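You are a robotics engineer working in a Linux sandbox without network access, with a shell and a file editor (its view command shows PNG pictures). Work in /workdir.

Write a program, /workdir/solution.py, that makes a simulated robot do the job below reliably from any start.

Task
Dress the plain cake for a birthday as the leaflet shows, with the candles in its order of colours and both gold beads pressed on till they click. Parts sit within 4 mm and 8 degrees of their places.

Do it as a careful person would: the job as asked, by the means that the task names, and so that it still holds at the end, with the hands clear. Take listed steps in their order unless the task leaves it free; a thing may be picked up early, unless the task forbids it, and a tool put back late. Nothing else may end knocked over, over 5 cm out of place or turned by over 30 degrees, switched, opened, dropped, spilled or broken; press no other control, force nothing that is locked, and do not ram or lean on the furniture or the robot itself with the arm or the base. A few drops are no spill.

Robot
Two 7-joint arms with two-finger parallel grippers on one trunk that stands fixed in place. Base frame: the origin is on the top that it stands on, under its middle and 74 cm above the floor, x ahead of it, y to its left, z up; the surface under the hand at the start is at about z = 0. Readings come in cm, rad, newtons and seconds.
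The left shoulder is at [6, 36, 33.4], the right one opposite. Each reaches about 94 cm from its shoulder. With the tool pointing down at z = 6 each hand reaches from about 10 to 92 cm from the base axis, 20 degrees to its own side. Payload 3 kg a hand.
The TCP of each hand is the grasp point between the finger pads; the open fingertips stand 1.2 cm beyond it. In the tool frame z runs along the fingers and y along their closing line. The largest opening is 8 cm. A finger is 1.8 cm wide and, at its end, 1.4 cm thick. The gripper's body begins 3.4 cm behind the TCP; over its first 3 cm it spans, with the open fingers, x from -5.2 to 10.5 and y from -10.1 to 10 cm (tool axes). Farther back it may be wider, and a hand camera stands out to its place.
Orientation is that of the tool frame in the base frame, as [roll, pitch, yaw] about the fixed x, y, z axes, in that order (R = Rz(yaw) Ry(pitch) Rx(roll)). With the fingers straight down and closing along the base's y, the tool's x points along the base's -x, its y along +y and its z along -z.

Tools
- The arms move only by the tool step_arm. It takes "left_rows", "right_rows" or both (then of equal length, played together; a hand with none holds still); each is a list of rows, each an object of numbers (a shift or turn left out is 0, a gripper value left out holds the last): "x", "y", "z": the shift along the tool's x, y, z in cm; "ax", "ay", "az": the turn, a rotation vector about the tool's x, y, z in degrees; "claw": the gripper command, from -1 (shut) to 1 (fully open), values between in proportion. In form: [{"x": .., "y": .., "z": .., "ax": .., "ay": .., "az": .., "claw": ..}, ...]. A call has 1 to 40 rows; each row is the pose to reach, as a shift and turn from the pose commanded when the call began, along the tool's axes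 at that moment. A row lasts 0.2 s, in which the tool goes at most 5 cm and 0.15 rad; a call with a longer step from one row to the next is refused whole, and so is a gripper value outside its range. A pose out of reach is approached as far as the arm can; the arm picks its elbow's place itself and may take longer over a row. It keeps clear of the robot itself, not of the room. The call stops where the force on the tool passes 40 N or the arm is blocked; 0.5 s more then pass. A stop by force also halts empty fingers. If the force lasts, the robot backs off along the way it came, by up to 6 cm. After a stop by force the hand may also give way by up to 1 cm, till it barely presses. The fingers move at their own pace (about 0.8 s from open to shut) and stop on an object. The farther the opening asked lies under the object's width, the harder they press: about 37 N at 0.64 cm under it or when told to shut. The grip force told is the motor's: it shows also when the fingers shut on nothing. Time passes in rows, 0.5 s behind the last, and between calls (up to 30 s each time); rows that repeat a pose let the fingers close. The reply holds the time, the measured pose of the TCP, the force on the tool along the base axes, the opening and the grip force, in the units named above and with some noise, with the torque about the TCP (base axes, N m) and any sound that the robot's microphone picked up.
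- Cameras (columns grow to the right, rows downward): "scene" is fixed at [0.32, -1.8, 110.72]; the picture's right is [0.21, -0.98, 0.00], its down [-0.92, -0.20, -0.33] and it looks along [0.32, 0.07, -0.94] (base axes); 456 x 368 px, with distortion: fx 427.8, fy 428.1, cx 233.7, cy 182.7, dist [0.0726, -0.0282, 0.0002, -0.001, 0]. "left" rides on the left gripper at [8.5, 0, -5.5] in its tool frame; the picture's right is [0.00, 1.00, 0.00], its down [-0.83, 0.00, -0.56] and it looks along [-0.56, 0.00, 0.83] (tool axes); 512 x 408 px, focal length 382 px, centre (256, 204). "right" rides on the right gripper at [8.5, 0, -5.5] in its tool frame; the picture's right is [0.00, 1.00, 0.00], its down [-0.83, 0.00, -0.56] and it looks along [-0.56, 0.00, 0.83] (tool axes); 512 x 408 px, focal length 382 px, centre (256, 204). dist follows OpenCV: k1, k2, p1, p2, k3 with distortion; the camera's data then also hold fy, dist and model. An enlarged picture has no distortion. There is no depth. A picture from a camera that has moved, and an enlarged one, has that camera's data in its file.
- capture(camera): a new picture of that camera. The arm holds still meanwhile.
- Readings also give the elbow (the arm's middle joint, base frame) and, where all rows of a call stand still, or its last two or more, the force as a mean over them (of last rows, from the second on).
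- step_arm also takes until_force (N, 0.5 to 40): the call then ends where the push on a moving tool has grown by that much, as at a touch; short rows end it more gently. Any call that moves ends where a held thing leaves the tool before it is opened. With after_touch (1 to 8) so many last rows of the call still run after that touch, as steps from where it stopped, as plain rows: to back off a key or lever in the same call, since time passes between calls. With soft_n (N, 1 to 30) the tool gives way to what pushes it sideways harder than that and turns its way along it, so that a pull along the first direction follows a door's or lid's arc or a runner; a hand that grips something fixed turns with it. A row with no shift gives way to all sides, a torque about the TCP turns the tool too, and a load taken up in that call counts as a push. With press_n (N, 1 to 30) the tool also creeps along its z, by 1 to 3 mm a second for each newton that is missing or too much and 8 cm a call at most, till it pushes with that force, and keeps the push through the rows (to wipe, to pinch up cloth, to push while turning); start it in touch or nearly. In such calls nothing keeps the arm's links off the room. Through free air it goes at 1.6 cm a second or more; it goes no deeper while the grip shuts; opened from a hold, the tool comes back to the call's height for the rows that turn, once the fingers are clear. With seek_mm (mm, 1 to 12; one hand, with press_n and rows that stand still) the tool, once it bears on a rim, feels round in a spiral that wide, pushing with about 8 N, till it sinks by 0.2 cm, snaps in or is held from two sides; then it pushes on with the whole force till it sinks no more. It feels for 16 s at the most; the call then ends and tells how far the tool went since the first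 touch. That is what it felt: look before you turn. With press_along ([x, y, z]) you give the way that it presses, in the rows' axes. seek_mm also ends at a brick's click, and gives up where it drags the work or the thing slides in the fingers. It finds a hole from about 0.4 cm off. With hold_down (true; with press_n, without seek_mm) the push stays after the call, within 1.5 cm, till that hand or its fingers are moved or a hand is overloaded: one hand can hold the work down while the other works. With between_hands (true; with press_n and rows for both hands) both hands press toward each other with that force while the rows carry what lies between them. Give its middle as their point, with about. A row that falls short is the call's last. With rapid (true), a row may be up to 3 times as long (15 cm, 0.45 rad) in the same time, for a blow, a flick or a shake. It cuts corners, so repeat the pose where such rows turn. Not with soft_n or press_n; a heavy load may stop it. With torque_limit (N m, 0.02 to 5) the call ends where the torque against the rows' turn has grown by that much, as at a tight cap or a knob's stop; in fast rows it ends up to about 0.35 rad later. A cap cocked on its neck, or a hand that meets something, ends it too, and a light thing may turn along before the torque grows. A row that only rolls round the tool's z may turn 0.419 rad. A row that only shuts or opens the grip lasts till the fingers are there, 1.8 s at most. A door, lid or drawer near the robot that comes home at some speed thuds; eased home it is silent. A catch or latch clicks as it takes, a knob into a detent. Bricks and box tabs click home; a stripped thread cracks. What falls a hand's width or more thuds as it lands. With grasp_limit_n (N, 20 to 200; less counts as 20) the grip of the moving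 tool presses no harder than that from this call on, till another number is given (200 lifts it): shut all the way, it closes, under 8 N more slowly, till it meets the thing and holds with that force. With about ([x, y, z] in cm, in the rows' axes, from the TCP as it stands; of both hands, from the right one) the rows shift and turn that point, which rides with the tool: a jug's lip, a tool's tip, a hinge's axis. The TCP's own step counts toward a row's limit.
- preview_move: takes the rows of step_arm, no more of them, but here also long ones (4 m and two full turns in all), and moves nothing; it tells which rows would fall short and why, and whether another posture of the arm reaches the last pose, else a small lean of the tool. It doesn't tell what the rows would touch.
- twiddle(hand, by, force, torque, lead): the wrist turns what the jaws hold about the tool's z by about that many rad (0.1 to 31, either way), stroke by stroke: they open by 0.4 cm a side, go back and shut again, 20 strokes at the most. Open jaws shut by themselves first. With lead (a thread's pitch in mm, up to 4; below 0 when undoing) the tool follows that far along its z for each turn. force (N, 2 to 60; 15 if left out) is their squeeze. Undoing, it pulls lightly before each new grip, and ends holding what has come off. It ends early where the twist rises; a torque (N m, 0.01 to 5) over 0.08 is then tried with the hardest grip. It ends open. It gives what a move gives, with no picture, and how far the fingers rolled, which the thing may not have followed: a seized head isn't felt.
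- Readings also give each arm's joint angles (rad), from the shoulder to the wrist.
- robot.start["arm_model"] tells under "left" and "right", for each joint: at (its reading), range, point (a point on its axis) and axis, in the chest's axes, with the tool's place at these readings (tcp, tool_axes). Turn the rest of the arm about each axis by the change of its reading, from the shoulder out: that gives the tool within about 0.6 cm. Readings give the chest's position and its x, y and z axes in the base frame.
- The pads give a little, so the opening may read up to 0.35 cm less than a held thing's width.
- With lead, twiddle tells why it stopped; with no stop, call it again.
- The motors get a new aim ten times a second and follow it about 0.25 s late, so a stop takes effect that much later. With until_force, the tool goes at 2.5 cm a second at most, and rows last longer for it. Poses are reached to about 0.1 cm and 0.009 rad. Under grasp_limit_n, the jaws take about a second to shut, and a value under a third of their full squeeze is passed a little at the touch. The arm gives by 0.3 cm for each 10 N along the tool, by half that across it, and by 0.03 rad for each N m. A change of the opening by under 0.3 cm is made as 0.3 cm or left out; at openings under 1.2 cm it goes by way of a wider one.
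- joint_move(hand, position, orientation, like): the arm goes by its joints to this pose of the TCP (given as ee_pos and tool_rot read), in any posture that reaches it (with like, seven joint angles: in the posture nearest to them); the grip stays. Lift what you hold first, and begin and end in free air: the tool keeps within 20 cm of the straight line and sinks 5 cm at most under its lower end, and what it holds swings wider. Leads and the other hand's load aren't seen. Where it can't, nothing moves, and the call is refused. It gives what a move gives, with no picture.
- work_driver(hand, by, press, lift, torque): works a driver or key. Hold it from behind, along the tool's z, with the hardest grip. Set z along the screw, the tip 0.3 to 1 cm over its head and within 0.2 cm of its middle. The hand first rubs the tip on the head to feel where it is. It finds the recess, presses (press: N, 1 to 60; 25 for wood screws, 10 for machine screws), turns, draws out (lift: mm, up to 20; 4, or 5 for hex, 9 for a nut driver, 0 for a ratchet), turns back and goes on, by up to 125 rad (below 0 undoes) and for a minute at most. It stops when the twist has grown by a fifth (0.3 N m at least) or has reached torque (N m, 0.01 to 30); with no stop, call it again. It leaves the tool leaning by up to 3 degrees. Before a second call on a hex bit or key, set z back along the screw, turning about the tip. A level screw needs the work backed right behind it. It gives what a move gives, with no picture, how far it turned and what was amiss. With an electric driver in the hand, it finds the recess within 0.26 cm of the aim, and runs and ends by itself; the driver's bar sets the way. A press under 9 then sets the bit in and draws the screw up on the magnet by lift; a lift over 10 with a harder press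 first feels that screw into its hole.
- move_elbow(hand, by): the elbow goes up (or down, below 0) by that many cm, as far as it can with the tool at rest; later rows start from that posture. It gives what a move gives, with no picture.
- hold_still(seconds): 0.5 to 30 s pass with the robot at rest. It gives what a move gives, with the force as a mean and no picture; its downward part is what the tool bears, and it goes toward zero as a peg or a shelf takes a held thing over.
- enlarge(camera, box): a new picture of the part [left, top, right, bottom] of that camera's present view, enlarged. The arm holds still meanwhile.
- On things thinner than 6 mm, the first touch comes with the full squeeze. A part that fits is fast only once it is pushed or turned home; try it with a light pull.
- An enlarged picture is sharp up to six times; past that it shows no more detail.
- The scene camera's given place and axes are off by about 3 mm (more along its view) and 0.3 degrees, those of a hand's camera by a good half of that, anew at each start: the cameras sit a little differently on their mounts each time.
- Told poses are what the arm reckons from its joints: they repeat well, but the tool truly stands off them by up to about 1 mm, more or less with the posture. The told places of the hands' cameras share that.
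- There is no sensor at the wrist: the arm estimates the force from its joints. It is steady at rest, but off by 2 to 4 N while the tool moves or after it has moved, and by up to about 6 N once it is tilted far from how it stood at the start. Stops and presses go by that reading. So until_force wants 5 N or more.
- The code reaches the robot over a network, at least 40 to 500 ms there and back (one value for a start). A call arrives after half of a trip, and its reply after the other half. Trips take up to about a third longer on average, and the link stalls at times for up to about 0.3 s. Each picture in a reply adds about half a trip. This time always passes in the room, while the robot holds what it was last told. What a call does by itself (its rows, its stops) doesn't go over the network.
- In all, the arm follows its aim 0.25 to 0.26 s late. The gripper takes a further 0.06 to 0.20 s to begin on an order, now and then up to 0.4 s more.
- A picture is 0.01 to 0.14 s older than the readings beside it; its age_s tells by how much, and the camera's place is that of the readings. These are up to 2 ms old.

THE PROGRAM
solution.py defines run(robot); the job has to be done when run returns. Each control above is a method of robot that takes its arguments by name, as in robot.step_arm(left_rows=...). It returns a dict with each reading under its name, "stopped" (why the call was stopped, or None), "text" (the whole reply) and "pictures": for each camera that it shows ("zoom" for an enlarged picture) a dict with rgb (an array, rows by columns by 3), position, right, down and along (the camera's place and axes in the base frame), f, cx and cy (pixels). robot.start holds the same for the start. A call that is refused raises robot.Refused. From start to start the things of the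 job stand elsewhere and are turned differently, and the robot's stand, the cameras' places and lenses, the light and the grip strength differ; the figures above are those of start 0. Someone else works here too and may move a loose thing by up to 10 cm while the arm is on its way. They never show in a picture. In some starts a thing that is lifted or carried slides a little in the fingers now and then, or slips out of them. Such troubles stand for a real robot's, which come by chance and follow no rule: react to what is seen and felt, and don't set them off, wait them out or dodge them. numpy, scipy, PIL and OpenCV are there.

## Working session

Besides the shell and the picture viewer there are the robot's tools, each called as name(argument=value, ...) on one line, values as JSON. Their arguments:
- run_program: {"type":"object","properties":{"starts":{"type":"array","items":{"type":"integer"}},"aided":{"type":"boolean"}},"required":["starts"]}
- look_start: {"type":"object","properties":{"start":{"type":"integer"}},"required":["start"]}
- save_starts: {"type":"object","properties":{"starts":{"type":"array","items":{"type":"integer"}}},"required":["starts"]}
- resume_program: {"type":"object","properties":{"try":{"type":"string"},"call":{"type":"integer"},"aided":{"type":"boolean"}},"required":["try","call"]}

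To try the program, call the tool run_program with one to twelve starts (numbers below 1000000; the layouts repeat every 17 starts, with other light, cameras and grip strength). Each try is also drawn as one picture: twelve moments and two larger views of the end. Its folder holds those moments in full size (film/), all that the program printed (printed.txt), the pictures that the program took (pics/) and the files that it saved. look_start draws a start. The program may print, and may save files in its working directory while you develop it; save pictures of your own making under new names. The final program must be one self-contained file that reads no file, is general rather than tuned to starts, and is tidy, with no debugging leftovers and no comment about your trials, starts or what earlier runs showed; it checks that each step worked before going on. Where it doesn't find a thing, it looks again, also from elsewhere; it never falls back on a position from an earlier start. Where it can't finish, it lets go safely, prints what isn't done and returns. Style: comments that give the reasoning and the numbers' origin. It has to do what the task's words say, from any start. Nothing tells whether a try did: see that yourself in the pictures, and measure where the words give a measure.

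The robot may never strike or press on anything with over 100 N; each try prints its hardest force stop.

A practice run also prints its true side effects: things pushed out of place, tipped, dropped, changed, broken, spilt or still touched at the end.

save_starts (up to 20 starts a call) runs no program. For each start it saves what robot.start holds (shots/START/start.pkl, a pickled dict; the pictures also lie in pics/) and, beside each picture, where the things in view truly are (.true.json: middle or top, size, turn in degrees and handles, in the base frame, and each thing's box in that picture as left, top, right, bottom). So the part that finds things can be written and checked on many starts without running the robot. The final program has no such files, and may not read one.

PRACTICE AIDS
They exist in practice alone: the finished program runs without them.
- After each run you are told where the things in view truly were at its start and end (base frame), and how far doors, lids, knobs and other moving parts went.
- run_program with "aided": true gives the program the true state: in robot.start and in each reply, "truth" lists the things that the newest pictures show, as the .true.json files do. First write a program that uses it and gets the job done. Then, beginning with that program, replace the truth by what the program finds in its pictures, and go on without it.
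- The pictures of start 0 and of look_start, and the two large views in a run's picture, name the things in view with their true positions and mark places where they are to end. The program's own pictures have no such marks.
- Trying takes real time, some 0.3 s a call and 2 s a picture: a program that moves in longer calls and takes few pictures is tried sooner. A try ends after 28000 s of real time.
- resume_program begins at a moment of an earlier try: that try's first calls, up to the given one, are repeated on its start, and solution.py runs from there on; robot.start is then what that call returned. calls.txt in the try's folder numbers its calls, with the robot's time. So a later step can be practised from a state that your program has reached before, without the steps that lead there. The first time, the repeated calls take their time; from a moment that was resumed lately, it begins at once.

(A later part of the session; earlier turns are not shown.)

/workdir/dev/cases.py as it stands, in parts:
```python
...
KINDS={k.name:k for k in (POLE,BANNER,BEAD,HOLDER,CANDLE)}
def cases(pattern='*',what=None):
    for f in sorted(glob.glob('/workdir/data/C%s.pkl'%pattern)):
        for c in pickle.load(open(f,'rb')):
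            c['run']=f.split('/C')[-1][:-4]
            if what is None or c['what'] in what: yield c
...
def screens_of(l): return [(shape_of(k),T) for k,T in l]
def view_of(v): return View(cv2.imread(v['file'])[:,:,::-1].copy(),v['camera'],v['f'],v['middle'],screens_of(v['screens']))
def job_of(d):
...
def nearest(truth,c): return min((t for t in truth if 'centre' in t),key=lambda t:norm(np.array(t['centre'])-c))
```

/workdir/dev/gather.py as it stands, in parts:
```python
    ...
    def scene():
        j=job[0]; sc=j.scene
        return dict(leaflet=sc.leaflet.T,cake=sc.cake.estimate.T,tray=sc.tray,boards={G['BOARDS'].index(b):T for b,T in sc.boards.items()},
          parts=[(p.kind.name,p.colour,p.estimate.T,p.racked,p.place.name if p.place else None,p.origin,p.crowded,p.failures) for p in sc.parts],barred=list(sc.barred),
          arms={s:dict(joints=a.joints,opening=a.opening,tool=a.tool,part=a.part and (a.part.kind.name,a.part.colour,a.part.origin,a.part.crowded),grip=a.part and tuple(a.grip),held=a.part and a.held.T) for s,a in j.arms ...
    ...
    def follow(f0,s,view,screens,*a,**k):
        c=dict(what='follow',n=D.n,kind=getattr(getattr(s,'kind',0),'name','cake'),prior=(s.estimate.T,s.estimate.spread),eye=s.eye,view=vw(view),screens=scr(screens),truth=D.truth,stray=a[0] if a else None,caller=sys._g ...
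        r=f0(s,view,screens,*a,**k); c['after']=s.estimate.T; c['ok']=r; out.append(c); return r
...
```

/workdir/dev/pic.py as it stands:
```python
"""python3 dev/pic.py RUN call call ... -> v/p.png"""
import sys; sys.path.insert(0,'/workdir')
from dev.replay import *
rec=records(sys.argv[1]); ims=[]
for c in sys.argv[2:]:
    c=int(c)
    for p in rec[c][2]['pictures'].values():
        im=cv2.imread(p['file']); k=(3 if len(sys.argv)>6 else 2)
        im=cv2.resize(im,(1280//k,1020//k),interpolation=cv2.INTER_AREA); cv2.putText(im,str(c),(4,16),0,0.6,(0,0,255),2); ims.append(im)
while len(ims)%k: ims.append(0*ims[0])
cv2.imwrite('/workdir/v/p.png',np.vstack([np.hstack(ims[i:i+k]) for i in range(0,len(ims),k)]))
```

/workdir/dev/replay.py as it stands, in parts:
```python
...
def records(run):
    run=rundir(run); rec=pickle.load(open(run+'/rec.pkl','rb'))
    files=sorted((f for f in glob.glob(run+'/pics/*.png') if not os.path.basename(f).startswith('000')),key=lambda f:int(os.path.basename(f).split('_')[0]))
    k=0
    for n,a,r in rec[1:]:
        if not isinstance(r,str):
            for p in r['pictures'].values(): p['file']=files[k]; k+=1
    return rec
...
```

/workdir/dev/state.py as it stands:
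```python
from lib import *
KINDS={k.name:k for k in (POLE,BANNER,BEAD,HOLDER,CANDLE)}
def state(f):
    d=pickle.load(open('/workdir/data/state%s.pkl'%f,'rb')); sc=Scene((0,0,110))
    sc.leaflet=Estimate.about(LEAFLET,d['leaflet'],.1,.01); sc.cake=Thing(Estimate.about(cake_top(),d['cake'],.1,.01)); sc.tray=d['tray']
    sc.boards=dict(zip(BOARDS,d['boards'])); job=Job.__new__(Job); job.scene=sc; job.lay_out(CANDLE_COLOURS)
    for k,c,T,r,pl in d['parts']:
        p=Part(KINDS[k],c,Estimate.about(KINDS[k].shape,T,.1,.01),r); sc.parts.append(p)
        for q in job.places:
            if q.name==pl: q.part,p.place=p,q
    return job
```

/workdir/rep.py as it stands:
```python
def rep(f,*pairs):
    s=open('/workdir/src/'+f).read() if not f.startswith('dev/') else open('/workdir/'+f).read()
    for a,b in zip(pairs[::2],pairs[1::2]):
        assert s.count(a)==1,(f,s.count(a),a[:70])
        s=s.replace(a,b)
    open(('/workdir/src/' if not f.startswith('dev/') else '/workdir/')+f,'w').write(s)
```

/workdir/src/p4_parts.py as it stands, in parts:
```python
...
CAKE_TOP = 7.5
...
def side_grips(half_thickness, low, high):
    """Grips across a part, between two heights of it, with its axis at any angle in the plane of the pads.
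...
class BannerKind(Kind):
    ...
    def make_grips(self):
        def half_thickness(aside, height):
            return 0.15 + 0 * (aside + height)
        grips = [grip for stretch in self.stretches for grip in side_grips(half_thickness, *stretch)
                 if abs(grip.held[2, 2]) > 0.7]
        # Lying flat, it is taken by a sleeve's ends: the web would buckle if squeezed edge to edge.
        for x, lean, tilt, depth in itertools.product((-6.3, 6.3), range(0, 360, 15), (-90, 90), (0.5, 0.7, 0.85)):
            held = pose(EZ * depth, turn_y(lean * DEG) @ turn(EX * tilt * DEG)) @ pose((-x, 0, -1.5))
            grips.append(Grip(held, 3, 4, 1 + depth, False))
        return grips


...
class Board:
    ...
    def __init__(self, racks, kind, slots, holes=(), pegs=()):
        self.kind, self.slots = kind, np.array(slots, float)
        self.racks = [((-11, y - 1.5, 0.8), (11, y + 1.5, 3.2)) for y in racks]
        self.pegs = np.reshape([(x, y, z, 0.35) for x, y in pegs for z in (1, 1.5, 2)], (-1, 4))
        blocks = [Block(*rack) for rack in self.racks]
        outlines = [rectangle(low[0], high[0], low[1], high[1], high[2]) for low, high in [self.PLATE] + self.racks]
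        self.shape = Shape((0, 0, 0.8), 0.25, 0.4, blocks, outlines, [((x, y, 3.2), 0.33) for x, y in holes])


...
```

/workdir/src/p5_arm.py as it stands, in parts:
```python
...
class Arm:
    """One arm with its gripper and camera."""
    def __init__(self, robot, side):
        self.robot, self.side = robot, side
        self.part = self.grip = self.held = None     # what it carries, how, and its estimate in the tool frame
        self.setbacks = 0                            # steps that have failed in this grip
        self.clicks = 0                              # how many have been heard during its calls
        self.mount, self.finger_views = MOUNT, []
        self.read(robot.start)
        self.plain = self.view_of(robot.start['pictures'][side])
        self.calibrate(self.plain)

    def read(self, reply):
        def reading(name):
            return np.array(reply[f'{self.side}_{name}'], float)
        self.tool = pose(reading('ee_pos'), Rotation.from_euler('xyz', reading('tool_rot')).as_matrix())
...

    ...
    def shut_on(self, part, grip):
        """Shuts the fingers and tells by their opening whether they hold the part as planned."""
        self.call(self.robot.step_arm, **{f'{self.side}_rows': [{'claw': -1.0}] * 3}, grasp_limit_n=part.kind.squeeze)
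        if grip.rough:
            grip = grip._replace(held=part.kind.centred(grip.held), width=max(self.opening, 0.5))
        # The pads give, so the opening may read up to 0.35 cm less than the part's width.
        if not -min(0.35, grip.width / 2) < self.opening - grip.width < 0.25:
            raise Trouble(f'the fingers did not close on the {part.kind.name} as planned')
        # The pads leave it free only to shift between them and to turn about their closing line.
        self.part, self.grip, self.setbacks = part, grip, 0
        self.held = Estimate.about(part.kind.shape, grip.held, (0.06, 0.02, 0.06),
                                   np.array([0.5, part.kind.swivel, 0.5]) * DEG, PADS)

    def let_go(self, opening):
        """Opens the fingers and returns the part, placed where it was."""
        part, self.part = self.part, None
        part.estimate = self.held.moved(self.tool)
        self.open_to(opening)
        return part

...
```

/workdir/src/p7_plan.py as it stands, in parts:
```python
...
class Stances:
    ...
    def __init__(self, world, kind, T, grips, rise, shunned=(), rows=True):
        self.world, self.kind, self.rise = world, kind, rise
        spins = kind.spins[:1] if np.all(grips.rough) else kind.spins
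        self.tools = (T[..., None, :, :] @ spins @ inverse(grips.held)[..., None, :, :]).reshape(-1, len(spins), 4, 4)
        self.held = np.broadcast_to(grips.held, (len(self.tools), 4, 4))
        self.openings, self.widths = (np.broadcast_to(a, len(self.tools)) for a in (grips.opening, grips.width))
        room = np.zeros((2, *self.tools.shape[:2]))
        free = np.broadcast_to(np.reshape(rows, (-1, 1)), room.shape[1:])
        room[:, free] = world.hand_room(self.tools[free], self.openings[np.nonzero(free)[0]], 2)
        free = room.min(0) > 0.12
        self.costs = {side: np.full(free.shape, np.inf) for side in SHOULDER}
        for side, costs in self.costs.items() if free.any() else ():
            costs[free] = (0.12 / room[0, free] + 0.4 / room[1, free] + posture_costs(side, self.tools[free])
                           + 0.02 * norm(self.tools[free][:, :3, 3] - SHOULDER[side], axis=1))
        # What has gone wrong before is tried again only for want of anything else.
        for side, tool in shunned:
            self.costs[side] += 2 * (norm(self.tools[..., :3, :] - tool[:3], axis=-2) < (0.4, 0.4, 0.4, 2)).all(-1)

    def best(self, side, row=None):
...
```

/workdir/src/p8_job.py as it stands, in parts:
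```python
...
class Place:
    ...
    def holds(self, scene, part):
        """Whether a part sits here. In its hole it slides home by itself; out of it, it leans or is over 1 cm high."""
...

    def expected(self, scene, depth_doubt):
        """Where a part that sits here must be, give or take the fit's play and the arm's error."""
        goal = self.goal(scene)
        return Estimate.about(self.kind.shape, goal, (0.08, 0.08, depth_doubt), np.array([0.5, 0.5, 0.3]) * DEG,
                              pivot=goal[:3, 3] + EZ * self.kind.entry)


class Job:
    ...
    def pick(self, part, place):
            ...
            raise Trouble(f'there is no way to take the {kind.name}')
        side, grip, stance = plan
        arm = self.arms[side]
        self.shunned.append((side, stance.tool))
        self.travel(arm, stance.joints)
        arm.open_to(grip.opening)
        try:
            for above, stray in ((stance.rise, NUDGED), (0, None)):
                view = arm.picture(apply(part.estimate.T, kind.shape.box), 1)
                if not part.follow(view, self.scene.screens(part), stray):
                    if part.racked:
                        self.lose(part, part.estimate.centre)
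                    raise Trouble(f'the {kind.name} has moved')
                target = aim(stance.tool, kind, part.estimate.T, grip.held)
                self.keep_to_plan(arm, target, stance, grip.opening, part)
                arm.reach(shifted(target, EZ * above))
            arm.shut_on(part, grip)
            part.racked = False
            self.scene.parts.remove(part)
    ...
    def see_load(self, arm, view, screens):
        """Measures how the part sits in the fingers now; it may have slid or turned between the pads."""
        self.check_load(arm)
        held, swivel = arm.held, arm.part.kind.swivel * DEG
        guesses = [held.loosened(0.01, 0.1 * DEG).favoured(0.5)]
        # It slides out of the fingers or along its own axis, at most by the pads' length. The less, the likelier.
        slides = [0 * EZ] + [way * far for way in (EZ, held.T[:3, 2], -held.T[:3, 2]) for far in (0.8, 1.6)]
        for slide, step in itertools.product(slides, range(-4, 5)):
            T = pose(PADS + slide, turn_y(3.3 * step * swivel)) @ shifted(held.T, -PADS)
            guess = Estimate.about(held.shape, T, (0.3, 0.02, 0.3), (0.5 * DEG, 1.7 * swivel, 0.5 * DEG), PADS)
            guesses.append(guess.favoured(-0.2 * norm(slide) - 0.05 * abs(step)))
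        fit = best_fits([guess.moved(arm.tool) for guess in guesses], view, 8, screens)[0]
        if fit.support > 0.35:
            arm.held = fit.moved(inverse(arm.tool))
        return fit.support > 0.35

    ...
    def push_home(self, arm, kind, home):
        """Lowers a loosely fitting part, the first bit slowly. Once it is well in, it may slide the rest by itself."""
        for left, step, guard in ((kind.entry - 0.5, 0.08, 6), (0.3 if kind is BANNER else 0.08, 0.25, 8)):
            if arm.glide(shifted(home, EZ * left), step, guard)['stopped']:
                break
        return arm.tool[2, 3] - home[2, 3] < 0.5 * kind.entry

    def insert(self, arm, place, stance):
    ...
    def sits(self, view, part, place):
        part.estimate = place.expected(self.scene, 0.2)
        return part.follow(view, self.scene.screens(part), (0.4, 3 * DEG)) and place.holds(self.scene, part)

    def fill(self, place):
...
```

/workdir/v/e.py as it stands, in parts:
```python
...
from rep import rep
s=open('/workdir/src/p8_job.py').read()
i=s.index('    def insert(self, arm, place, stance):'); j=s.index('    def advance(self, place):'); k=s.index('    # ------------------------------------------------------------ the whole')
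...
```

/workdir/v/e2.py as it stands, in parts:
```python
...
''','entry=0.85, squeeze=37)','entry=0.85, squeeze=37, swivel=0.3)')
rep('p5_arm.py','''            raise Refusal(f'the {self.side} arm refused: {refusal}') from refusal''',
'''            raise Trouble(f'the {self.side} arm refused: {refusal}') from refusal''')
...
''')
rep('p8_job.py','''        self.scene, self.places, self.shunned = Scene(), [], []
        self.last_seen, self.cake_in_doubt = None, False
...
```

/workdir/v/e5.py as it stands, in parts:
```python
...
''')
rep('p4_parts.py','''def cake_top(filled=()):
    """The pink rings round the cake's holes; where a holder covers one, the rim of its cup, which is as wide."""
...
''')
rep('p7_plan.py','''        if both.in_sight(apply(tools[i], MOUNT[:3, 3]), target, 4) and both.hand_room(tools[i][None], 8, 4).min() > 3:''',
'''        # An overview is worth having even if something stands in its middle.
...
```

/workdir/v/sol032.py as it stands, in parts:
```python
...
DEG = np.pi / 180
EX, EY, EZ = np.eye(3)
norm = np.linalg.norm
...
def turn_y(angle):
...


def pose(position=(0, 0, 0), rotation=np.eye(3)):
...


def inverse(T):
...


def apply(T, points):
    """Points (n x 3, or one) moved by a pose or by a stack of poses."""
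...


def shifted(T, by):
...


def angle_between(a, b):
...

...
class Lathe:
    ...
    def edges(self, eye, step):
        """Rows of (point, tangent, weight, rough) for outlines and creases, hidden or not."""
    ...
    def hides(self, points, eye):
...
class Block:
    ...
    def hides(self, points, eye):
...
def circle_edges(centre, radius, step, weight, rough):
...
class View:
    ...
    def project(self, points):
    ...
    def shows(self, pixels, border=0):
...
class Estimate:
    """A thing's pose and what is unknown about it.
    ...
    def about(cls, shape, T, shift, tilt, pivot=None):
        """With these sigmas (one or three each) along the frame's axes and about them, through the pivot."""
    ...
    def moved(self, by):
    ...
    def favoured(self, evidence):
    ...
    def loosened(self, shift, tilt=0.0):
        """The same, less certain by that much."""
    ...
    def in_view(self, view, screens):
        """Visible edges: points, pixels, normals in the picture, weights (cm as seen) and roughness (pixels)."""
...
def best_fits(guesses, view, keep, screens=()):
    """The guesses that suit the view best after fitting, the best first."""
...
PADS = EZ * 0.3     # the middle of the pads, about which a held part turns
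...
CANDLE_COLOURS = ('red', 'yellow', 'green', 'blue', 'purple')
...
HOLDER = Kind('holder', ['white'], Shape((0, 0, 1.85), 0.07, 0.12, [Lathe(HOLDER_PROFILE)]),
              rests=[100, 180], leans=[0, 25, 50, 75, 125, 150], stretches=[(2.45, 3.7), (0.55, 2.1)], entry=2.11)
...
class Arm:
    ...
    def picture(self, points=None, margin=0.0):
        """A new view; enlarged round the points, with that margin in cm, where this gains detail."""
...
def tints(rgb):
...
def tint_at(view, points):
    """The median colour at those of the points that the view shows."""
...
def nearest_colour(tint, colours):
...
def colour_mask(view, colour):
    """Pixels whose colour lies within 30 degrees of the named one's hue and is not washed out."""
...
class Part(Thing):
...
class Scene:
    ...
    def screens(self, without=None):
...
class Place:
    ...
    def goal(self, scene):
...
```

```bash
cd /workdir && cat > v/e1.py <<'E'
import sys; sys.path.insert(0,'/workdir')
from rep import rep
s=open('/workdir/src/p8_job.py').read()
a=s.index("        held, swivel = arm.held, arm.part.kind.swivel * DEG"); b=s.index("        if fit.support > 0.35:\n            arm.held")
rep('p8_job.py', s[a:b], '''        fit = best_fits([arm.held.loosened(0.01, 0.1 * DEG).favoured(0).moved(arm.tool)], view, 1, screens)[0]
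        slid = best_fits([guess.moved(arm.tool) for guess in arm.slides()], view, 8, screens)[0]
        # Of so many guesses one always suits a little better by chance. A real slide gains a sixth of the edges.
        if slid.evidence > fit.evidence + 0.13 * max(fit.exposed, slid.exposed):
            fit = slid
''')
rep('p5_arm.py', '''    def let_go(self, opening):''', '''    def slides(self):
        """Guesses at how the part may have slid: by its weight at the pick or now, or pushed back; and swivelled."""
        held, swivel = self.held, self.part.kind.swivel * DEG
        for down, far, step in itertools.product((self.down, -self.tool[2, :3]), (-0.7, 0, 0.7, 1.4), range(-4, 5)):
            way = down * (1, 0, 1)
            T = pose(PADS + way * far, turn_y(3.3 * step * swivel)) @ shifted(held.T, -PADS)
            guess = Estimate.about(held.shape, T, (0.08, 0.02, 0.08), (0.5 * DEG, 1.7 * swivel, 0.5 * DEG), PADS)
            guess.spread = np.column_stack([guess.spread, np.append(0.3 * way, np.zeros(3))])
            yield guess.loosened(0.005).favoured(-0.2 * abs(far) - 0.05 * abs(step))

    def let_go(self, opening):''',
'''        self.part, self.grip, self.setbacks = part, grip, 0
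''','''        self.part, self.grip, self.setbacks, self.down = part, grip, 0, -self.tool[2, :3]
''',
'''        self.setbacks = 0                            # steps that have failed in this grip
''','''        self.setbacks = 0                            # steps that have failed in this grip
        self.down = EZ                               # which way was down, in the tool frame, as the fingers shut
''')
E
python3 v/e1.py && cat > v/a2.py <<'E'
import sys; sys.path.insert(0,'/workdir/dev')
from cases import *
from multiprocessing import Pool
cv2.setNumThreads(1)
np.set_printoptions(precision=2,suppress=True,linewidth=200)
def seqs():
    out=[];last={}
    for c in cases('03*',['load','shut']):
        key=(c['run'],c['side'])
        if c['what']=='shut': last[key]=[c]; out.append(last[key])
        else: last[key].append(c)
    return [s for s in out if len(s)>1]
def run(seq):
    k=KINDS[seq[0]['kind']]; arm=Arm.__new__(Arm); arm.held=Estimate(k.shape,seq[0]['held'],seq[0]['spread']); out=[]
    arm.part=Part(k,'',None); arm.down=-seq[0]['tool'][2,:3]; job=Job.__new__(Job); job.check_load=lambda a:0
    for c in seq[1:]:
        view,screens,arm.tool=view_of(c['view']),screens_of(c['screens']),c['tool']
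        t=nearest(c['truth'],apply(arm.tool@c['after'],k.shape.centre)); tc=apply(inverse(arm.tool),np.array(t['centre']))
        before=arm.held; ok=job.see_load(arm,view,screens); e=arm.held
        out.append(dict(run=c['run'],n=c['n'],kind=c['kind'],ok=ok,ttilt=t.get('tilt') or 0,tilt=angle_between((arm.tool@e.T)[:3,2],EZ)/DEG,err=e.centre-tc,werr=arm.tool[:3,:3]@(e.centre-tc),s=e.support,d=e.centre-before.centre))
    return out
if __name__=='__main__':
    with Pool(2) as p: res=sum(p.map(run,seqs(),4),[])
    pickle.dump(res,open('/workdir/data/a2.pkl','wb'))
    for r in res:
        if norm(r['err'])>0.42 or abs(r['tilt']-r['ttilt'])>4.5 or norm(r['d'])>0.3 or not r['ok']: print(r['run'][2:],r['n'],r['kind'],r['ok'],'t %.0f/%.0f'%(r['tilt'],r['ttilt']),'err',r['err'],'d',r['d'],'s%.2f'%r['s'])
    for k in KINDS:
        e=np.array([r['werr'] for r in res if r['kind']==k]); print(k,len(e),np.percentile(norm(e[:,:2],axis=1),[50,90,99]),np.percentile(abs(e[:,2]),[50,90,99]))
E
time python3 v/a2.py | sed 's/  */ /g'
```

```text
multiprocessing.pool.RemoteTraceback: 
"""
Traceback (most recent call last):
  File "/workdir/v/a2.py", line 15, in run
    arm.part=Part(k,'',None); arm.down=-seq[0]['tool'][2,:3]; job=Job.__new__(Job); job.check_load=lambda a:0
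             ~~~~^^^^^^^^^^^
  File "/workdir/src/p6_scene.py", line 119, in __init__
    self.origin, self.crowded = estimate.T, True     # where it was picked up, and whether that was a tight spot
                                ^^^^^^^^^^
AttributeError: 'NoneType' object has no attribute 'T'
"""

The above exception was the direct cause of the following exception:

Traceback (most recent call last):
  File "/workdir/v/a2.py", line 23, in <module>
    with Pool(2) as p: res=sum(p.map(run,seqs(),4),[])
                               ~~~~~^^^^^^^^^^^^^^
AttributeError: 'NoneType' object has no attribute 'T'

real	0m0.782s
user	0m0.906s
sys	0m0.105s
```

```bash
cd /workdir && sed -i "s/Part(k,'',None)/Part(k,'',arm.held)/" v/a2.py && time python3 v/a2.py 2>&1 | sed 's/  */ /g' | tail -50
```

```text
0_start2 420 holder True t 10/12 err [-0.09 0.11 0.12] d [ 0.32 -0. 0.09] s0.60
0_start3 536 holder True t 0/0 err [0.01 0.05 0.06] d [0.18 0. 0.51] s0.69
0_start5 249 bead True t 0/5 err [-0.17 -0.06 0.09] d [-0.01 0. 0.01] s0.46
0_start5 251 bead True t 0/5 err [-0.18 -0.03 0.1 ] d [-0.01 0. 0.01] s0.46
0_start5 591 candle True t 0/0 err [-0.1 -0.01 -0. ] d [0.03 0.01 1.6 ] s0.80
0_start5 650 candle True t 3/4 err [-0.35 -0.03 0.77] d [-0.12 0. -0.02] s0.79
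0_start5 653 candle True t 0/7 err [-0.32 0. 0.83] d [ 0. 0. -0.02] s0.79
0_start5 655 candle True t 3/4 err [-0.33 -0.06 0.72] d [ 0.01 -0. -0.02] s0.79
0_start5 664 candle True t 1/10 err [-0.29 0.04 0.76] d [ 0.02 0. -0.02] s0.81
0_start5 667 candle True t 0/8 err [-0.33 0.04 0.77] d [ 0.02 -0. -0.02] s0.82
0_start5 669 candle True t 0/8 err [-0.29 0.03 0.75] d [ 0.01 0. -0.02] s0.80
0_start6 181 bead True t 1/9 err [ 0.01 0.05 -0.07] d [-0.02 -0. -0. ] s0.52
0_start6 210 bead True t 0/7 err [-0.05 0.08 0. ] d [ 0. -0. 0.02] s0.57
0_start6 215 bead True t 12/5 err [-0.08 0.09 -0.08] d [0. 0. 0.01] s0.71
2_start11 678 holder True t 32/37 err [-0.55 -0.04 -0.44] d [-0.66 -0.04 -0.2 ] s0.51
2_start14 426 holder True t 72/71 err [-0.31 0.06 0.17] d [-0.35 0.01 0.11] s0.65
2_start16 705 candle True t 8/14 err [ 0.93 0.02 -0.49] d [ 0.81 0.05 -0.4 ] s0.79
2_start4 652 holder True t 61/56 err [0.08 0.04 0. ] d [-0. -0. -0.01] s0.46
pole 88 [0.17 0.26 0.32] [0.08 0.15 0.22]
banner 62 [0.08 0.14 0.24] [0.08 0.15 0.2 ]
bead 80 [0.07 0.15 0.2 ] [0.06 0.17 0.21]
holder 228 [0.08 0.15 0.23] [0.05 0.11 0.22]
candle 232 [0.08 0.15 0.45] [0.06 0.13 0.71]
real	2m58.485s
user	5m50.263s
sys	0m1.734s
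```

```bash
cd /workdir && cat > v/b1.py <<'E'
import sys; sys.path.insert(0,'/workdir/dev')
from cases import *
np.set_printoptions(precision=2,suppress=True,linewidth=200)
res=[]
for c in cases('03*',['sits']):
    job=job_of(c['scene']); place=next(p for p in job.places if p.name==c['place'])
    try: goal=place.goal(job.scene)
    except Exception: continue
    centre=apply(goal,place.kind.shape.centre)
    ts=[t for t in c['truth'] if 'centre' in t and place.kind.name in t['name'] and (place.kind is HOLDER)==('holder' in t['name'])]
    d=min([np.array(t['centre'])-centre for t in ts],key=norm,default=np.full(3,9.))
    there=norm(d)<0.6
    pink=None
    if place.kind is HOLDER:
        view=view_of(c['view']); ring=apply(job.scene.cake.estimate.T,circle_edges((*place.hole,7.52),0.68,0.1,1,0)[:,:3]); pink=tint_at(view,ring)
    res.append((c['run'],c['n'],c['place'],c['ok'],there,d,pink))
    if c['ok']!=there: print(*res[-1])
print(len(res))
for there in (True,False):
    p=np.array([r[6] for r in res if r[6] is not None and r[4]==there]); print(there,len(p),np.percentile(p[:,0]-p[:,1],[0,5,50,95,100]))
E
python3 v/b1.py | sed 's/  */ /g'
```

```text
030_start2 754 holder 1 False True [-0.06 0.07 0.06] [0.23 0.79]
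030_start5 810 holder 2 False True [-0.02 0.01 0.03] [0.01 0.01]
030_start6 905 holder 5 False True [ 0.06 -0.12 0.07] [0.05 0.01]
030_start6 908 holder 5 False True [ 0.06 -0.12 0.07] [ 0.11 -0.06]
030_start6 914 holder 5 False True [ 0.06 -0.12 0.07] [ 0. -0.37]
030_start6 917 holder 5 False True [ 0.06 -0.12 0.07] [0.03 0. ]
030_start6 1068 holder 3 False True [0.11 0.11 0.1 ] [0.05 0.05]
030_start6 1068 holder 2 False True [-0. -0.01 0.1 ] [0.21 0.08]
030_start6 1071 holder 2 False True [-0. -0.01 0.1 ] [0.86 0.11]
032_start10 782 bead on the right pole False True [ 0.01 0.14 -0.05] None
032_start10 782 holder 4 False True [0.08 0.03 0.01] [0.03 0.01]
032_start10 782 holder 5 False True [0.02 0.06 0. ] [-0.08 -0.26]
032_start10 785 bead on the right pole False True [ 0.01 0.14 -0.05] None
032_start10 785 holder 5 False True [0.02 0.06 0. ] [-0.04 -0.26]
032_start10 967 bead on the right pole False True [ 0.01 0.13 -0.07] None
032_start10 967 holder 5 False True [0.02 0.06 0. ] [-0.06 -0.18]
032_start10 970 holder 5 False True [0.02 0.06 0. ] [-0.06 -0.22]
032_start10 1148 holder 5 False True [0.02 0.06 0. ] [-0.06 -0.25]
032_start10 1151 holder 5 False True [0.02 0.06 0. ] [-0.08 -0.24]
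032_start11 854 holder 4 False True [ 0.08 -0.02 0.14] [ 0.04 -0.01]
032_start11 854 holder 5 False True [0.05 0.02 0.14] [-0.06 -0.26]
032_start11 854 red candle False True [-0. 0.05 0.05] None
032_start11 955 holder 1 False True [ 0.02 -0. 0.13] [0.16 0.54]
032_start13 635 holder 4 False True [0.01 0.05 0. ] [0.07 0.02]
032_start13 639 holder 4 False True [0.01 0.05 0. ] [0.06 0.02]
032_start14 539 holder 5 True False [-3.43 1.84 0.02] [ 0.49 -0.18]
032_start14 790 bead on the right pole False True [-0.03 -0.11 -0.05] None
032_start14 795 bead on the right pole False True [-0.03 -0.11 -0.05] None
032_start15 1289 holder 1 False True [0.03 0.08 0.01] [0.05 0.02]
032_start16 523 holder 1 True False [-0.46 1.83 1.36] [ 0.45 -0.14]
032_start16 909 holder 4 False True [-0.05 0.09 0.05] [0.05 0.02]
032_start16 909 holder 5 False True [ 0. -0.02 0.05] [ 0.01 -0.03]
032_start16 912 holder 4 False True [-0.05 0.09 0.05] [0.06 0.02]
032_start16 921 holder 1 True False [-0.17 1.6 1.05] [0.53 0.21]
032_start2 652 holder 5 False True [-0.01 -0.03 0.1 ] [-0.1 -0.26]
032_start4 872 holder 3 False True [-0. 0.04 0.06] [-0.1 -0.3]
688
True 238 [-1. -0.01 0.03 0.18 0.75]
False 11 [0.25 0.28 0.49 0.64 0.67]
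```

```bash
cd /workdir && cat > v/b2.py <<'E'
import sys; sys.path.insert(0,'/workdir/dev')
from cases import *
np.set_printoptions(precision=2,suppress=True,linewidth=200)
res=[];seen=set()
for c in cases('03*',['sits']):
    if c['view']['file'] in seen: continue
    seen.add(c['view']['file'])
    job=job_of(c['scene']); view=view_of(c['view'])
    for place in job.places:
        if place.kind is not HOLDER: continue
        if c['place']!=place.name and c['caller']!='inspect' and 'inspect' not in str(c['caller']) and 'holder' not in c['place']: continue
        goal=place.goal(job.scene); centre=apply(goal,place.kind.shape.centre)
        ts=[t for t in c['truth'] if 'centre' in t and 'holder' in t['name']]
        d=min([np.array(t['centre'])-centre for t in ts],key=norm,default=np.full(3,9.)); there=norm(d)<0.6
        if not there and place.part and place.name!=c['place']: tag='?'
        else: tag=''
        ring=apply(job.scene.cake.estimate.T,circle_edges((*place.hole,7.52),0.68,0.1,1,0)[:,:3]); px=view.project(ring)
        if not view.shows(px).all() or view.screens[0][0].hides(view.screens[0][1],ring,view.eye).any(): continue
        col,row=np.round(px).astype(int).T; t=tints(view.rgb[row,col])
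        f=np.mean([nearest_colour(x,('white','pink',*CANDLE_COLOURS))=='pink' for x in t])
        f2=np.mean(colour_mask(view,'pink')[row,col])
        res.append((c['run'],c['n'],place.name+tag,there,f,f2))
for there in (True,False):
    p=np.array([r[4:] for r in res if r[3]==there]); print(there,len(p),np.percentile(p,[0,5,50,95,99,100],axis=0).T)
for r in res:
    if r[3] and r[5]>0.2 or not r[3] and r[5]<0.5: print(r[:4],'%.2f %.2f'%r[4:])
E
python3 v/b2.py | sed 's/  */ /g' | head -40
```

```text
True 169 [[0. 0. 0. 0.05 0.15 0.4 ]
 [0. 0. 0. 0.18 0.35 0.51]]
False 45 [[0.19 0.36 1. 1. 1. 1. ]
 [0.33 0.45 1. 1. 1. 1. ]]
('030_start2', 759, 'holder 1', np.True_) 0.02 0.21
('030_start2', 759, 'holder 5', np.False_) 0.28 0.40
('030_start6', 908, 'holder 1', np.True_) 0.05 0.23
('030_start6', 908, 'holder 5', np.True_) 0.40 0.51
('030_start6', 914, 'holder 2', np.False_) 0.44 0.47
('030_start6', 914, 'holder 1', np.True_) 0.05 0.23
('030_start6', 917, 'holder 2', np.False_) 0.40 0.44
('030_start6', 917, 'holder 1', np.True_) 0.07 0.23
('030_start6', 1071, 'holder 2', np.True_) 0.05 0.47
('030_start6', 1071, 'holder 1', np.True_) 0.09 0.26
('030_start6', 1071, 'holder 5', np.True_) 0.28 0.30
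('032_start15', 1295, 'holder 5', np.False_) 0.35 0.47
('032_start16', 921, 'holder 1', np.False_) 0.19 0.33
```

```bash
cd /workdir && ls runs/032_start16 | head; ls runs | tail -5; cat > v/b3.py <<'E'
import sys; sys.path.insert(0,'/workdir')
from dev.replay import *
import glob
np.set_printoptions(precision=1,suppress=True,linewidth=200)
allr=[]
for run in sorted(glob.glob('/workdir/runs/03[02]_*')):
    run=run.split('/')[-1]
    try: rec=records(run)
    except Exception: continue
    last={}
    for n,(name,k,r) in enumerate(rec):
        if isinstance(r,str) or 'left_wrist_force' not in r: continue
        if name=='step_arm' and k.get('until_force')==6 and len(k.get('left_rows') or k.get('right_rows'))<=9:
            side='left' if 'left_rows' in k else 'right'; f0=np.array(last[side+'_wrist_force']); f1=np.array(r[side+'_wrist_force']); nx=rec[n+1]
            f2=np.array(nx[2][side+'_wrist_force']) if nx[1].get('until_force')==8 else np.full(3,np.nan)
            allr.append((run,n,f0[2],f1[2]-f0[2],f2[2]-f0[2],bool(r['stopped']),nx[1].get('until_force')==8 and bool(nx[2]['stopped'])))
        elif name=='step_arm' and k.get('until_force')==6:
            side='left' if 'left_rows' in k else 'right'; f0=np.array(last[side+'_wrist_force']); f1=np.array(r[side+'_wrist_force']); nx=rec[n+1]
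            if nx[1].get('until_force')==8 or r['stopped']:
                f2=np.array(nx[2][side+'_wrist_force']) if nx[1].get('until_force')==8 else np.full(3,np.nan)
                allr.append((run,n,f0[2],f1[2]-f0[2],f2[2]-f0[2],bool(r['stopped']),nx[1].get('until_force')==8 and bool(nx[2]['stopped'])))
        last=r
a=np.array([x[2:5] for x in allr]); print(len(a),np.nanpercentile(a,[1,10,50,90,95],axis=0))
for x in allr:
    if x[3]>2.5 or x[4]>4 or x[5] or x[6]: print(x[0],x[1],'%.1f %.1f %.1f'%x[2:5],x[5:])
E
python3 v/b3.py
```

```text
calls.txt
film
film.png
log.txt
pics
printed.txt
rec.pkl
solution.py
032_start9
033_start4
034_start13
035_start13
035_start30
257 [[-2.2 -2.  -2.4]
 [-1.2 -1.1 -1.1]
 [ 0.4  0.2  0.3]
 [ 1.8  1.5  2.2]
 [ 2.2  2.1  3. ]]
030_start1 441 -2.0 3.5 3.1 (False, False)
030_start1 657 -2.0 1.6 nan (True, False)
030_start2 542 -2.0 3.0 1.2 (False, False)
030_start5 305 1.1 -0.3 nan (True, False)
030_start5 600 1.8 -0.2 nan (True, False)
030_start5 657 1.2 0.6 3.0 (False, True)
030_start5 670 0.6 1.0 2.2 (False, True)
030_start6 895 -1.7 3.0 4.3 (False, False)
032_start10 355 -0.9 2.6 2.0 (False, False)
032_start10 442 -0.7 1.8 nan (True, False)
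032_start11 609 -1.7 3.1 nan (False, False)
032_start14 377 -0.4 0.0 2.2 (False, True)
032_start14 534 1.8 -1.4 15.9 (False, False)
032_start16 518 -0.7 0.1 14.8 (False, False)
032_start16 639 -0.8 4.6 nan (True, False)
032_start16 816 -1.0 4.2 nan (False, False)
032_start2 577 -0.2 3.3 3.7 (False, True)
032_start9 446 -0.3 -0.9 5.5 (False, False)
032_start9 495 -0.5 1.3 1.4 (False, True)
```

```bash
cd /workdir && cat > v/e2.py <<'E'
import sys; sys.path.insert(0,'/workdir')
from rep import rep
rep('p8_job.py', '''0.13 * max(fit.exposed, slid.exposed):''', '''0.13 * max(fit.exposed, slid.exposed, 8):''',
'''    def expected(self, scene, depth_doubt):''', '''    def is_bare(self, scene, view):
        """Whether the pink ring shows that a holder would cover. By its edges alone it passes for the holder's cup."""
        if self.kind is not HOLDER:
            return False
        ring = apply(scene.cake.estimate.T, circle_edges((*self.hole, CAKE_TOP), 0.68, 0.1, 1, 0)[:, :3])
        seen = [nearest_colour(tint_at(view, point[None]), ('white', 'pink', *CANDLE_COLOURS)) for point in ring]
        return seen.count('pink') > len(seen) / 6

    def expected(self, scene, depth_doubt):''',
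'''        return part.follow(view, self.scene.screens(part), (0.4, 3 * DEG)) and place.holds(self.scene, part)
''','''        return (part.follow(view, self.scene.screens(part), (0.4, 3 * DEG)) and place.holds(self.scene, part)
                and not place.is_bare(self.scene, view))
''',
'''        for left, step, guard in ((kind.entry - 0.5, 0.08, 6),''','''        idle = arm.force[2]
        for left, step, guard in ((kind.entry - 0.5, 0.08, 6),''',
'''        return arm.tool[2, 3] - home[2, 3] < 0.5 * kind.entry
''','''        return arm.tool[2, 3] - home[2, 3] < 0.5 * kind.entry and arm.force[2] - idle < 10
''',
'''                view = arm.picture(apply(part.estimate.T, kind.shape.box), 1)
                if not part.follow(view, self.scene.screens(part), stray):
''','''                view, screens = arm.picture(apply(part.estimate.T, kind.shape.box), 1), self.scene.screens(part)
                # From some heights a finger hides a small part; that picture then tells nothing.
                if part.estimate.in_view(view, screens)[3].sum() > 2 and not part.follow(view, screens, stray):
''')
rep('p4_parts.py','''for z in (1, 1.5, 2)], (-1, 4))''','''for z in np.linspace(1, 3, 6)], (-1, 4))''',
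'''        grips = [grip for stretch in self.stretches for grip in side_grips(half_thickness, *stretch)
                 if abs(grip.held[2, 2]) > 0.7]
''','''        upright = [grip for stretch in self.stretches for grip in side_grips(half_thickness, *stretch)
                   if abs(grip.held[2, 2]) > 0.7]
        grips = [grip._replace(held=grip.held @ pose(EX * x), cost=grip.cost + 0.2 * abs(x))
                 for grip in upright for x in (0, 2.5, -2.5)]
''')
rep('p7_plan.py','''            self.costs[side] += 2 * (norm(self.tools[..., :3, :] - tool[:3], axis=-2) < (0.4, 0.4, 0.4, 2)).all(-1)
''','''            near = norm(self.tools[..., :3, 3] - tool[:3, 3], axis=-1) < 1.5
            for costs in self.costs.values():
                costs += near & (np.abs(self.tools[..., :3, 1] @ tool[:3, 1]) > 0.92)
            self.costs[side] += near & (norm(self.tools[..., :3, :3] - tool[:3, :3], axis=-2) < 0.4).all(-1)
''')
E
python3 v/e2.py && cd dev && time python3 why.py 032_start15:564 032_start14:812 032_start9:579 032_start9:273 2>&1 | sed 's/  */ /g' | cut -c1-250
```

```text
032_start15 564 holder [33. 53.8 1.1] tilt 100 crowded True places [array([ 25., -45.]), array([ 37., -45.]), array([ 49., -45.]), array([19., 18.]), array([19., 3.])]
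 proper 348 tips ok 0 hand ok 0 {'left': 0, 'right': 0} left checked 0/0 lay 0; right checked 0/0 lay 0; 
 rough 35355 tips ok 54 hand ok 11 {'left': 11, 'right': 0} left checked 0/11 lay 0; right checked 0/0 lay 0; 
032_start14 812 holder [26.1 -7.1 6.1] tilt 0 crowded True places [array([ 25., -45.]), array([ 19., -18.]), array([ 49., -45.]), array([43., 9.]), array([43., -3.])]
 proper 348 tips ok 0 hand ok 0 {'left': 0, 'right': 0} left checked 0/0 lay 0; right checked 0/0 lay 0; 
 rough 37858 tips ok 1 hand ok 0 {'left': 0, 'right': 0} left checked 0/0 lay 0; right checked 0/0 lay 0; 
032_start9 579 holder [ 58.6 -27.8 1.1] tilt 100 crowded True places [array([ 25., -45.]), array([49., 36.]), array([ 49., -45.]), array([ 49., -33.]), array([40., -6.])]
 proper 348 tips ok 307 hand ok 0 {'left': 0, 'right': 0} left checked 0/0 lay 0; right checked 0/0 lay 0; 
 rough 35368 tips ok 8027 hand ok 30 {'left': 0, 'right': 30} left checked 0/0 lay 0; right checked 0/30 lay 0; 
032_start9 273 holder [26. 19.1 1.4] tilt 45 crowded True places [array([ 25., -45.]), array([49., 36.]), array([ 49., -45.]), array([ 49., -33.]), array([40., -6.])]
 proper 348 tips ok 8 hand ok 2 {'left': 2, 'right': 2} left checked 1/2 lay 0; right checked 1/2 lay 0; 
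 rough 36819 tips ok 5385 hand ok 50 {'left': 12, 'right': 50} left checked 0/12 lay 0; right checked 5/50 lay 5; 
real	0m44.411s
user	0m45.661s
sys	0m2.897s
```

View /workdir/v/p.png

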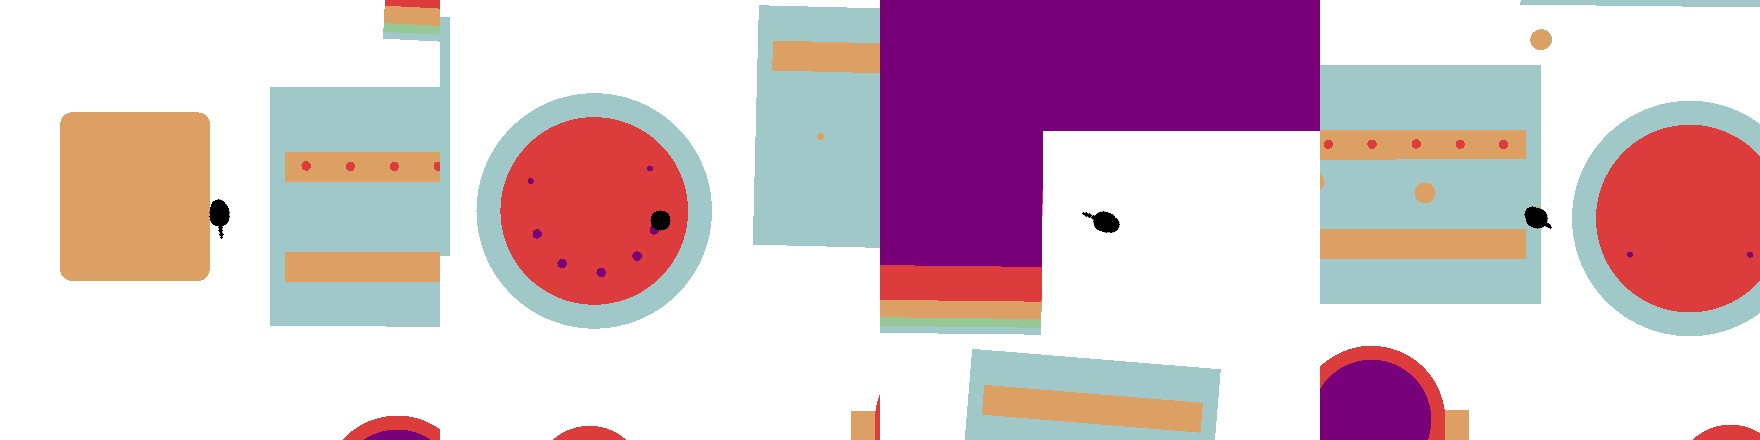

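```bash
cd /workdir && grep -v -e go_look -e see_load -e follow -e examine runs/032_start15/log.txt | sed 's/  */ /g' | cut -c1-150 | awk '$1>=480 && $1<=600' | head -40; cat runs/032_start15/printed.txt | sort | uniq -c | sort -rn | head -8
```

```text
 480 834 112 REFUSED joint_move it found no way there; nothing moved
 494 860 112 shut_on -> 1.57 of 1.64
 499 869 112 insert right [30.7 4.9 9.4] p0 y30
 511 886 113 push_home -> (np.True_, array([ 0.03, -0.01, 0.07]), array([ 0.7, 0.3, -1.9]))
 515 891 113 sits -> ('holder 4', np.True_, '[30.49 4.82 7.22] t0 s0.71 e4.6', array([-0. , 0.01, -0.02]), 'err [-0.01 0.02 -0.08] t0')
 515 891 113 fill ===== holder 1
 515 891 113 pick holder
 515 891 113 study holder [42.95 42.64 2.51] t1 s0.80 e6.7
 524 905 114 study -> [43.05 42.75 2.54] t1 s0.81 e11.5 err [-0.05 -0.15 -0.16] t0
 524 905 116 picking -> left [42.9 42.8 4.8] p30 y-1 held [-2.14 0. 3.46] a30 rise [0. 0. 3.5]
 532 919 116 shut_on -> 1.57 of 1.64
 535 923 116 insert left [33.8 14.4 9.4] p30 y120
 536 923 116 REFUSED joint_move it found no way there; nothing moved
 538 926 116 REFUSED joint_move it found no way there; nothing moved
 540 928 116 REFUSED joint_move it found no way there; nothing moved
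 553 950 117 push_home -> (np.True_, array([0.01, 0.02, 0.08]), array([1.4, 0. , 2.2]))
 557 955 118 sits -> ('holder 1', np.True_, '[33.8 14.35 7.25] t0 s0.75 e5.5', array([ 0.03, -0.07, -0.05]), 'err [ 0. -0.05 -0.05] t0')
 557 955 118 fill ===== holder 5
 557 955 118 pick holder
 557 955 118 study holder [32.95 53.49 1.16] t100 s0.84 e6.7
 564 966 118 study -> [33.01 53.76 1.14] t100 s0.74 e10.1 err [-0.09 -0.04 0.04] t100
 564 966 118 picking -> None
 564 966 118 TROUBLE in pick there is no way to take the holder
 564 966 118 pick holder
 564 966 118 study holder [33.01 53.76 1.14] t100 s0.74 e10.1
 570 972 119 study -> [33.01 53.75 1.15] t101 s0.73 e9.7 err [-0.09 -0.05 0.05] t100
 570 972 119 picking -> None
 570 972 122 TROUBLE in pick there is no way to take the holder
 570 972 122 pick holder
 570 972 122 study holder [33.01 53.75 1.15] t101 s0.73 e9.7
 576 982 123 study -> [32.98 53.75 1.15] t101 s0.74 e10.0 err [-0.12 -0.05 0.05] t100
 576 982 123 picking -> None
 576 982 127 TROUBLE in pick there is no way to take the holder
 576 982 127 pick holder
 576 982 127 study holder [32.98 53.75 1.15] t101 s0.74 e10.0
 582 992 127 study -> [33.01 53.74 1.15] t101 s0.75 e10.0 err [-0.09 -0.06 0.05] t100
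 582 992 128 picking -> None
 582 992 131 TROUBLE in pick there is no way to take the holder
 582 992 131 pick holder
 582 992 131 study holder [33.01 53.74 1.15] t101 s0.75 e10.0
     24 banner: the left hand fell short
     18 banner: the right hand fell short
     15 holder 5: there is no way to take the holder
      1 Not done: banner, bead on the left pole, bead on the right pole, holder 5, purple candle
```

```bash
cd /workdir && cat v/t7.py | head -40; cat v/t14.py | head -30; python3 dev/pic.py 032_start15 560 563 >/dev/null; grep -n "holder" runs/032_start9/log.txt | grep -e picking -e shut_on -e TROUBLE -e "study ->" | head -0; grep -v -e go_look -e see_load -e follow -e examine runs/032_start9/log.txt | sed 's/  */ /g' | cut -c1-140 | awk '$1>=510 && $1<=560' | head -24
```

```text
import sys; sys.path.insert(0,'/workdir/dev')
from state import *
import lib, collections
job=state('4'); sc=job.scene
bead=[p for p in sc.parts if p.kind is BEAD and not p.place][0]
bead.estimate=Estimate.about(BEAD.shape,pose((10.2,-25.3,0)),.1,.01); bead.origin=bead.estimate.T
place=job.places[4]
pl=Planner(sc,bead,place.goal(sc),[])
grips=BEAD.grips; print(len(grips.cost))
picks=Stances(pl.world,BEAD,bead.estimate.T,grips,1.5)
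def why(s,side,row,spin):
    tool, opening = s.tools[row, spin], s.openings[row]
    world = s.world + parked_body(OTHER[side])
    low = best_posture(side, tool, world, 0.5)
    if low is None: return 'posture'
    return 'ok' if s.checked(side,row,spin) else 'path'
for side in SHOULDER:
    c=collections.Counter()
    for r,sp in zip(*np.nonzero(np.isfinite(picks.costs[side]))):
        T=picks.tools[r,sp]; pitch=np.arcsin(-T[2,0])/DEG
        c[(round(pitch),round(np.arctan2(-T[1,0],-T[0,0])/DEG),why(picks,side,r,sp))]+=1
    print(side,sorted(c.items()))
t=time.time(); print(pl.picking(),time.time()-t)
import sys; sys.path.insert(0,'/workdir/dev')
from lib import *
D=sum((pickle.load(open('runs/035_start%d/probe.pkl'%s,'rb')) for s in (13,30)),[])
ok=np.array(['every row' in t or 'another posture of the arm reaches' in t for _,_,_,t in D])
T=np.array([d[2] for d in D]); mast=np.array([d[1] for d in D]); side=np.array([d[0] for d in D])
pts=apply(T,HAND_OUTLINE[:,:3]+np.outer(HAND_OUTLINE[:,3]*4,EY)); body=HAND_OUTLINE[:,3]==0
rm=FIXTURES.hand_room(T,2.8,6)[1]
if __name__=='__main__':
  for s in ('right','left'):
    for m in (False,True):
        k=(side==s)&(mast==m)
        print(s,'mast' if m else 'ped',' '.join('%.1f:%d/%d'%(a,ok[k&(rm>=a)&(rm<a+.5)].sum(),(k&(rm>=a)&(rm<a+.5)).sum()) for a in np.arange(0,4,.5)))
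  r=np.hypot(pts[...,0]-6,pts[...,1]+36); r[:,~body]=99
  for s in ('right','left'):
    k=(side==s)&~mast; a=r.min(1); z=pts[np.arange(len(T)),r.argmin(1),2]
    for lo,hi in ((0,5),(5,10),(10,15),(15,22),(22,60)):
        kk=k&(z>=lo)&(z<hi); print(s,lo,hi,'ok',np.sort(a[kk&ok])[:6].round(1),'no',np.sort(a[kk&~ok])[-6:].round(1),(kk&ok).sum(),(kk&~ok).sum())
 510 891 67 pick holder
 510 891 67 study holder [27.06 16.4 1.17] t99 s0.77 e5.4
 519 908 68 study -> [26.87 16.46 1.14] t100 s0.75 e10.7 err [-0.13 0.06 0.04] t100
 519 908 68 picking -> None
 519 908 68 TROUBLE in pick there is no way to take the holder
 519 908 68 pick holder
 519 908 68 study holder [26.87 16.46 1.14] t100 s0.75 e10.7
 531 929 69 study -> [26.88 16.46 1.14] t100 s0.75 e10.5 err [-0.12 0.06 0.04] t100
 531 929 69 picking -> None
 539 947 70 TROUBLE in pick the holder has moved
 539 947 70 pick holder
 539 947 70 study holder [26.87 16.42 1.14] t101 s0.77 e5.7
 551 968 71 study -> [26.87 16.47 1.14] t101 s0.75 e10.4 err [-0.13 0.07 0.04] t100
 551 968 71 picking -> None
 558 984 72 shut_on -> 2.32 of 2.79Traceback (most recent call last):
  File "/workdir/dev/pic.py", line 10, in <module>
    while len(ims)%k: ims.append(0*ims[0])
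                   ^
NameError: name 'k' is not defined
```

```bash
cd /workdir && cat dev/pic.py; ls runs/032_start15/pics | awk -F_ '$1>=555 && $1<=566' | grep png
```

```text
"""python3 dev/pic.py RUN call call ... -> v/p.png"""
import sys; sys.path.insert(0,'/workdir')
from dev.replay import *
rec=records(sys.argv[1]); ims=[]
for c in sys.argv[2:]:
    c=int(c)
    for p in rec[c][2]['pictures'].values():
        im=cv2.imread(p['file']); k=(3 if len(sys.argv)>6 else 2)
        im=cv2.resize(im,(1280//k,1020//k),interpolation=cv2.INTER_AREA); cv2.putText(im,str(c),(4,16),0,0.6,(0,0,255),2); ims.append(im)
while len(ims)%k: ims.append(0*ims[0])
cv2.imwrite('/workdir/v/p.png',np.vstack([np.hstack(ims[i:i+k]) for i in range(0,len(ims),k)]))
557_right.png
560_right.png
562_right.png
```

```bash
cd /workdir && python3 - <<'E'
import sys; sys.path.insert(0,'/workdir')
from dev.replay import *
rec=records('032_start15'); print([n for n in range(555,566) if not isinstance(rec[n][2],str) and rec[n][2]['pictures']])
rec=records('032_start9'); print([n for n in range(540,560) if not isinstance(rec[n][2],str) and rec[n][2]['pictures']])
E
python3 dev/pic.py 032_start15 561 564
```

```text
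[557, 561, 564]
[545, 551, 554, 556]
```

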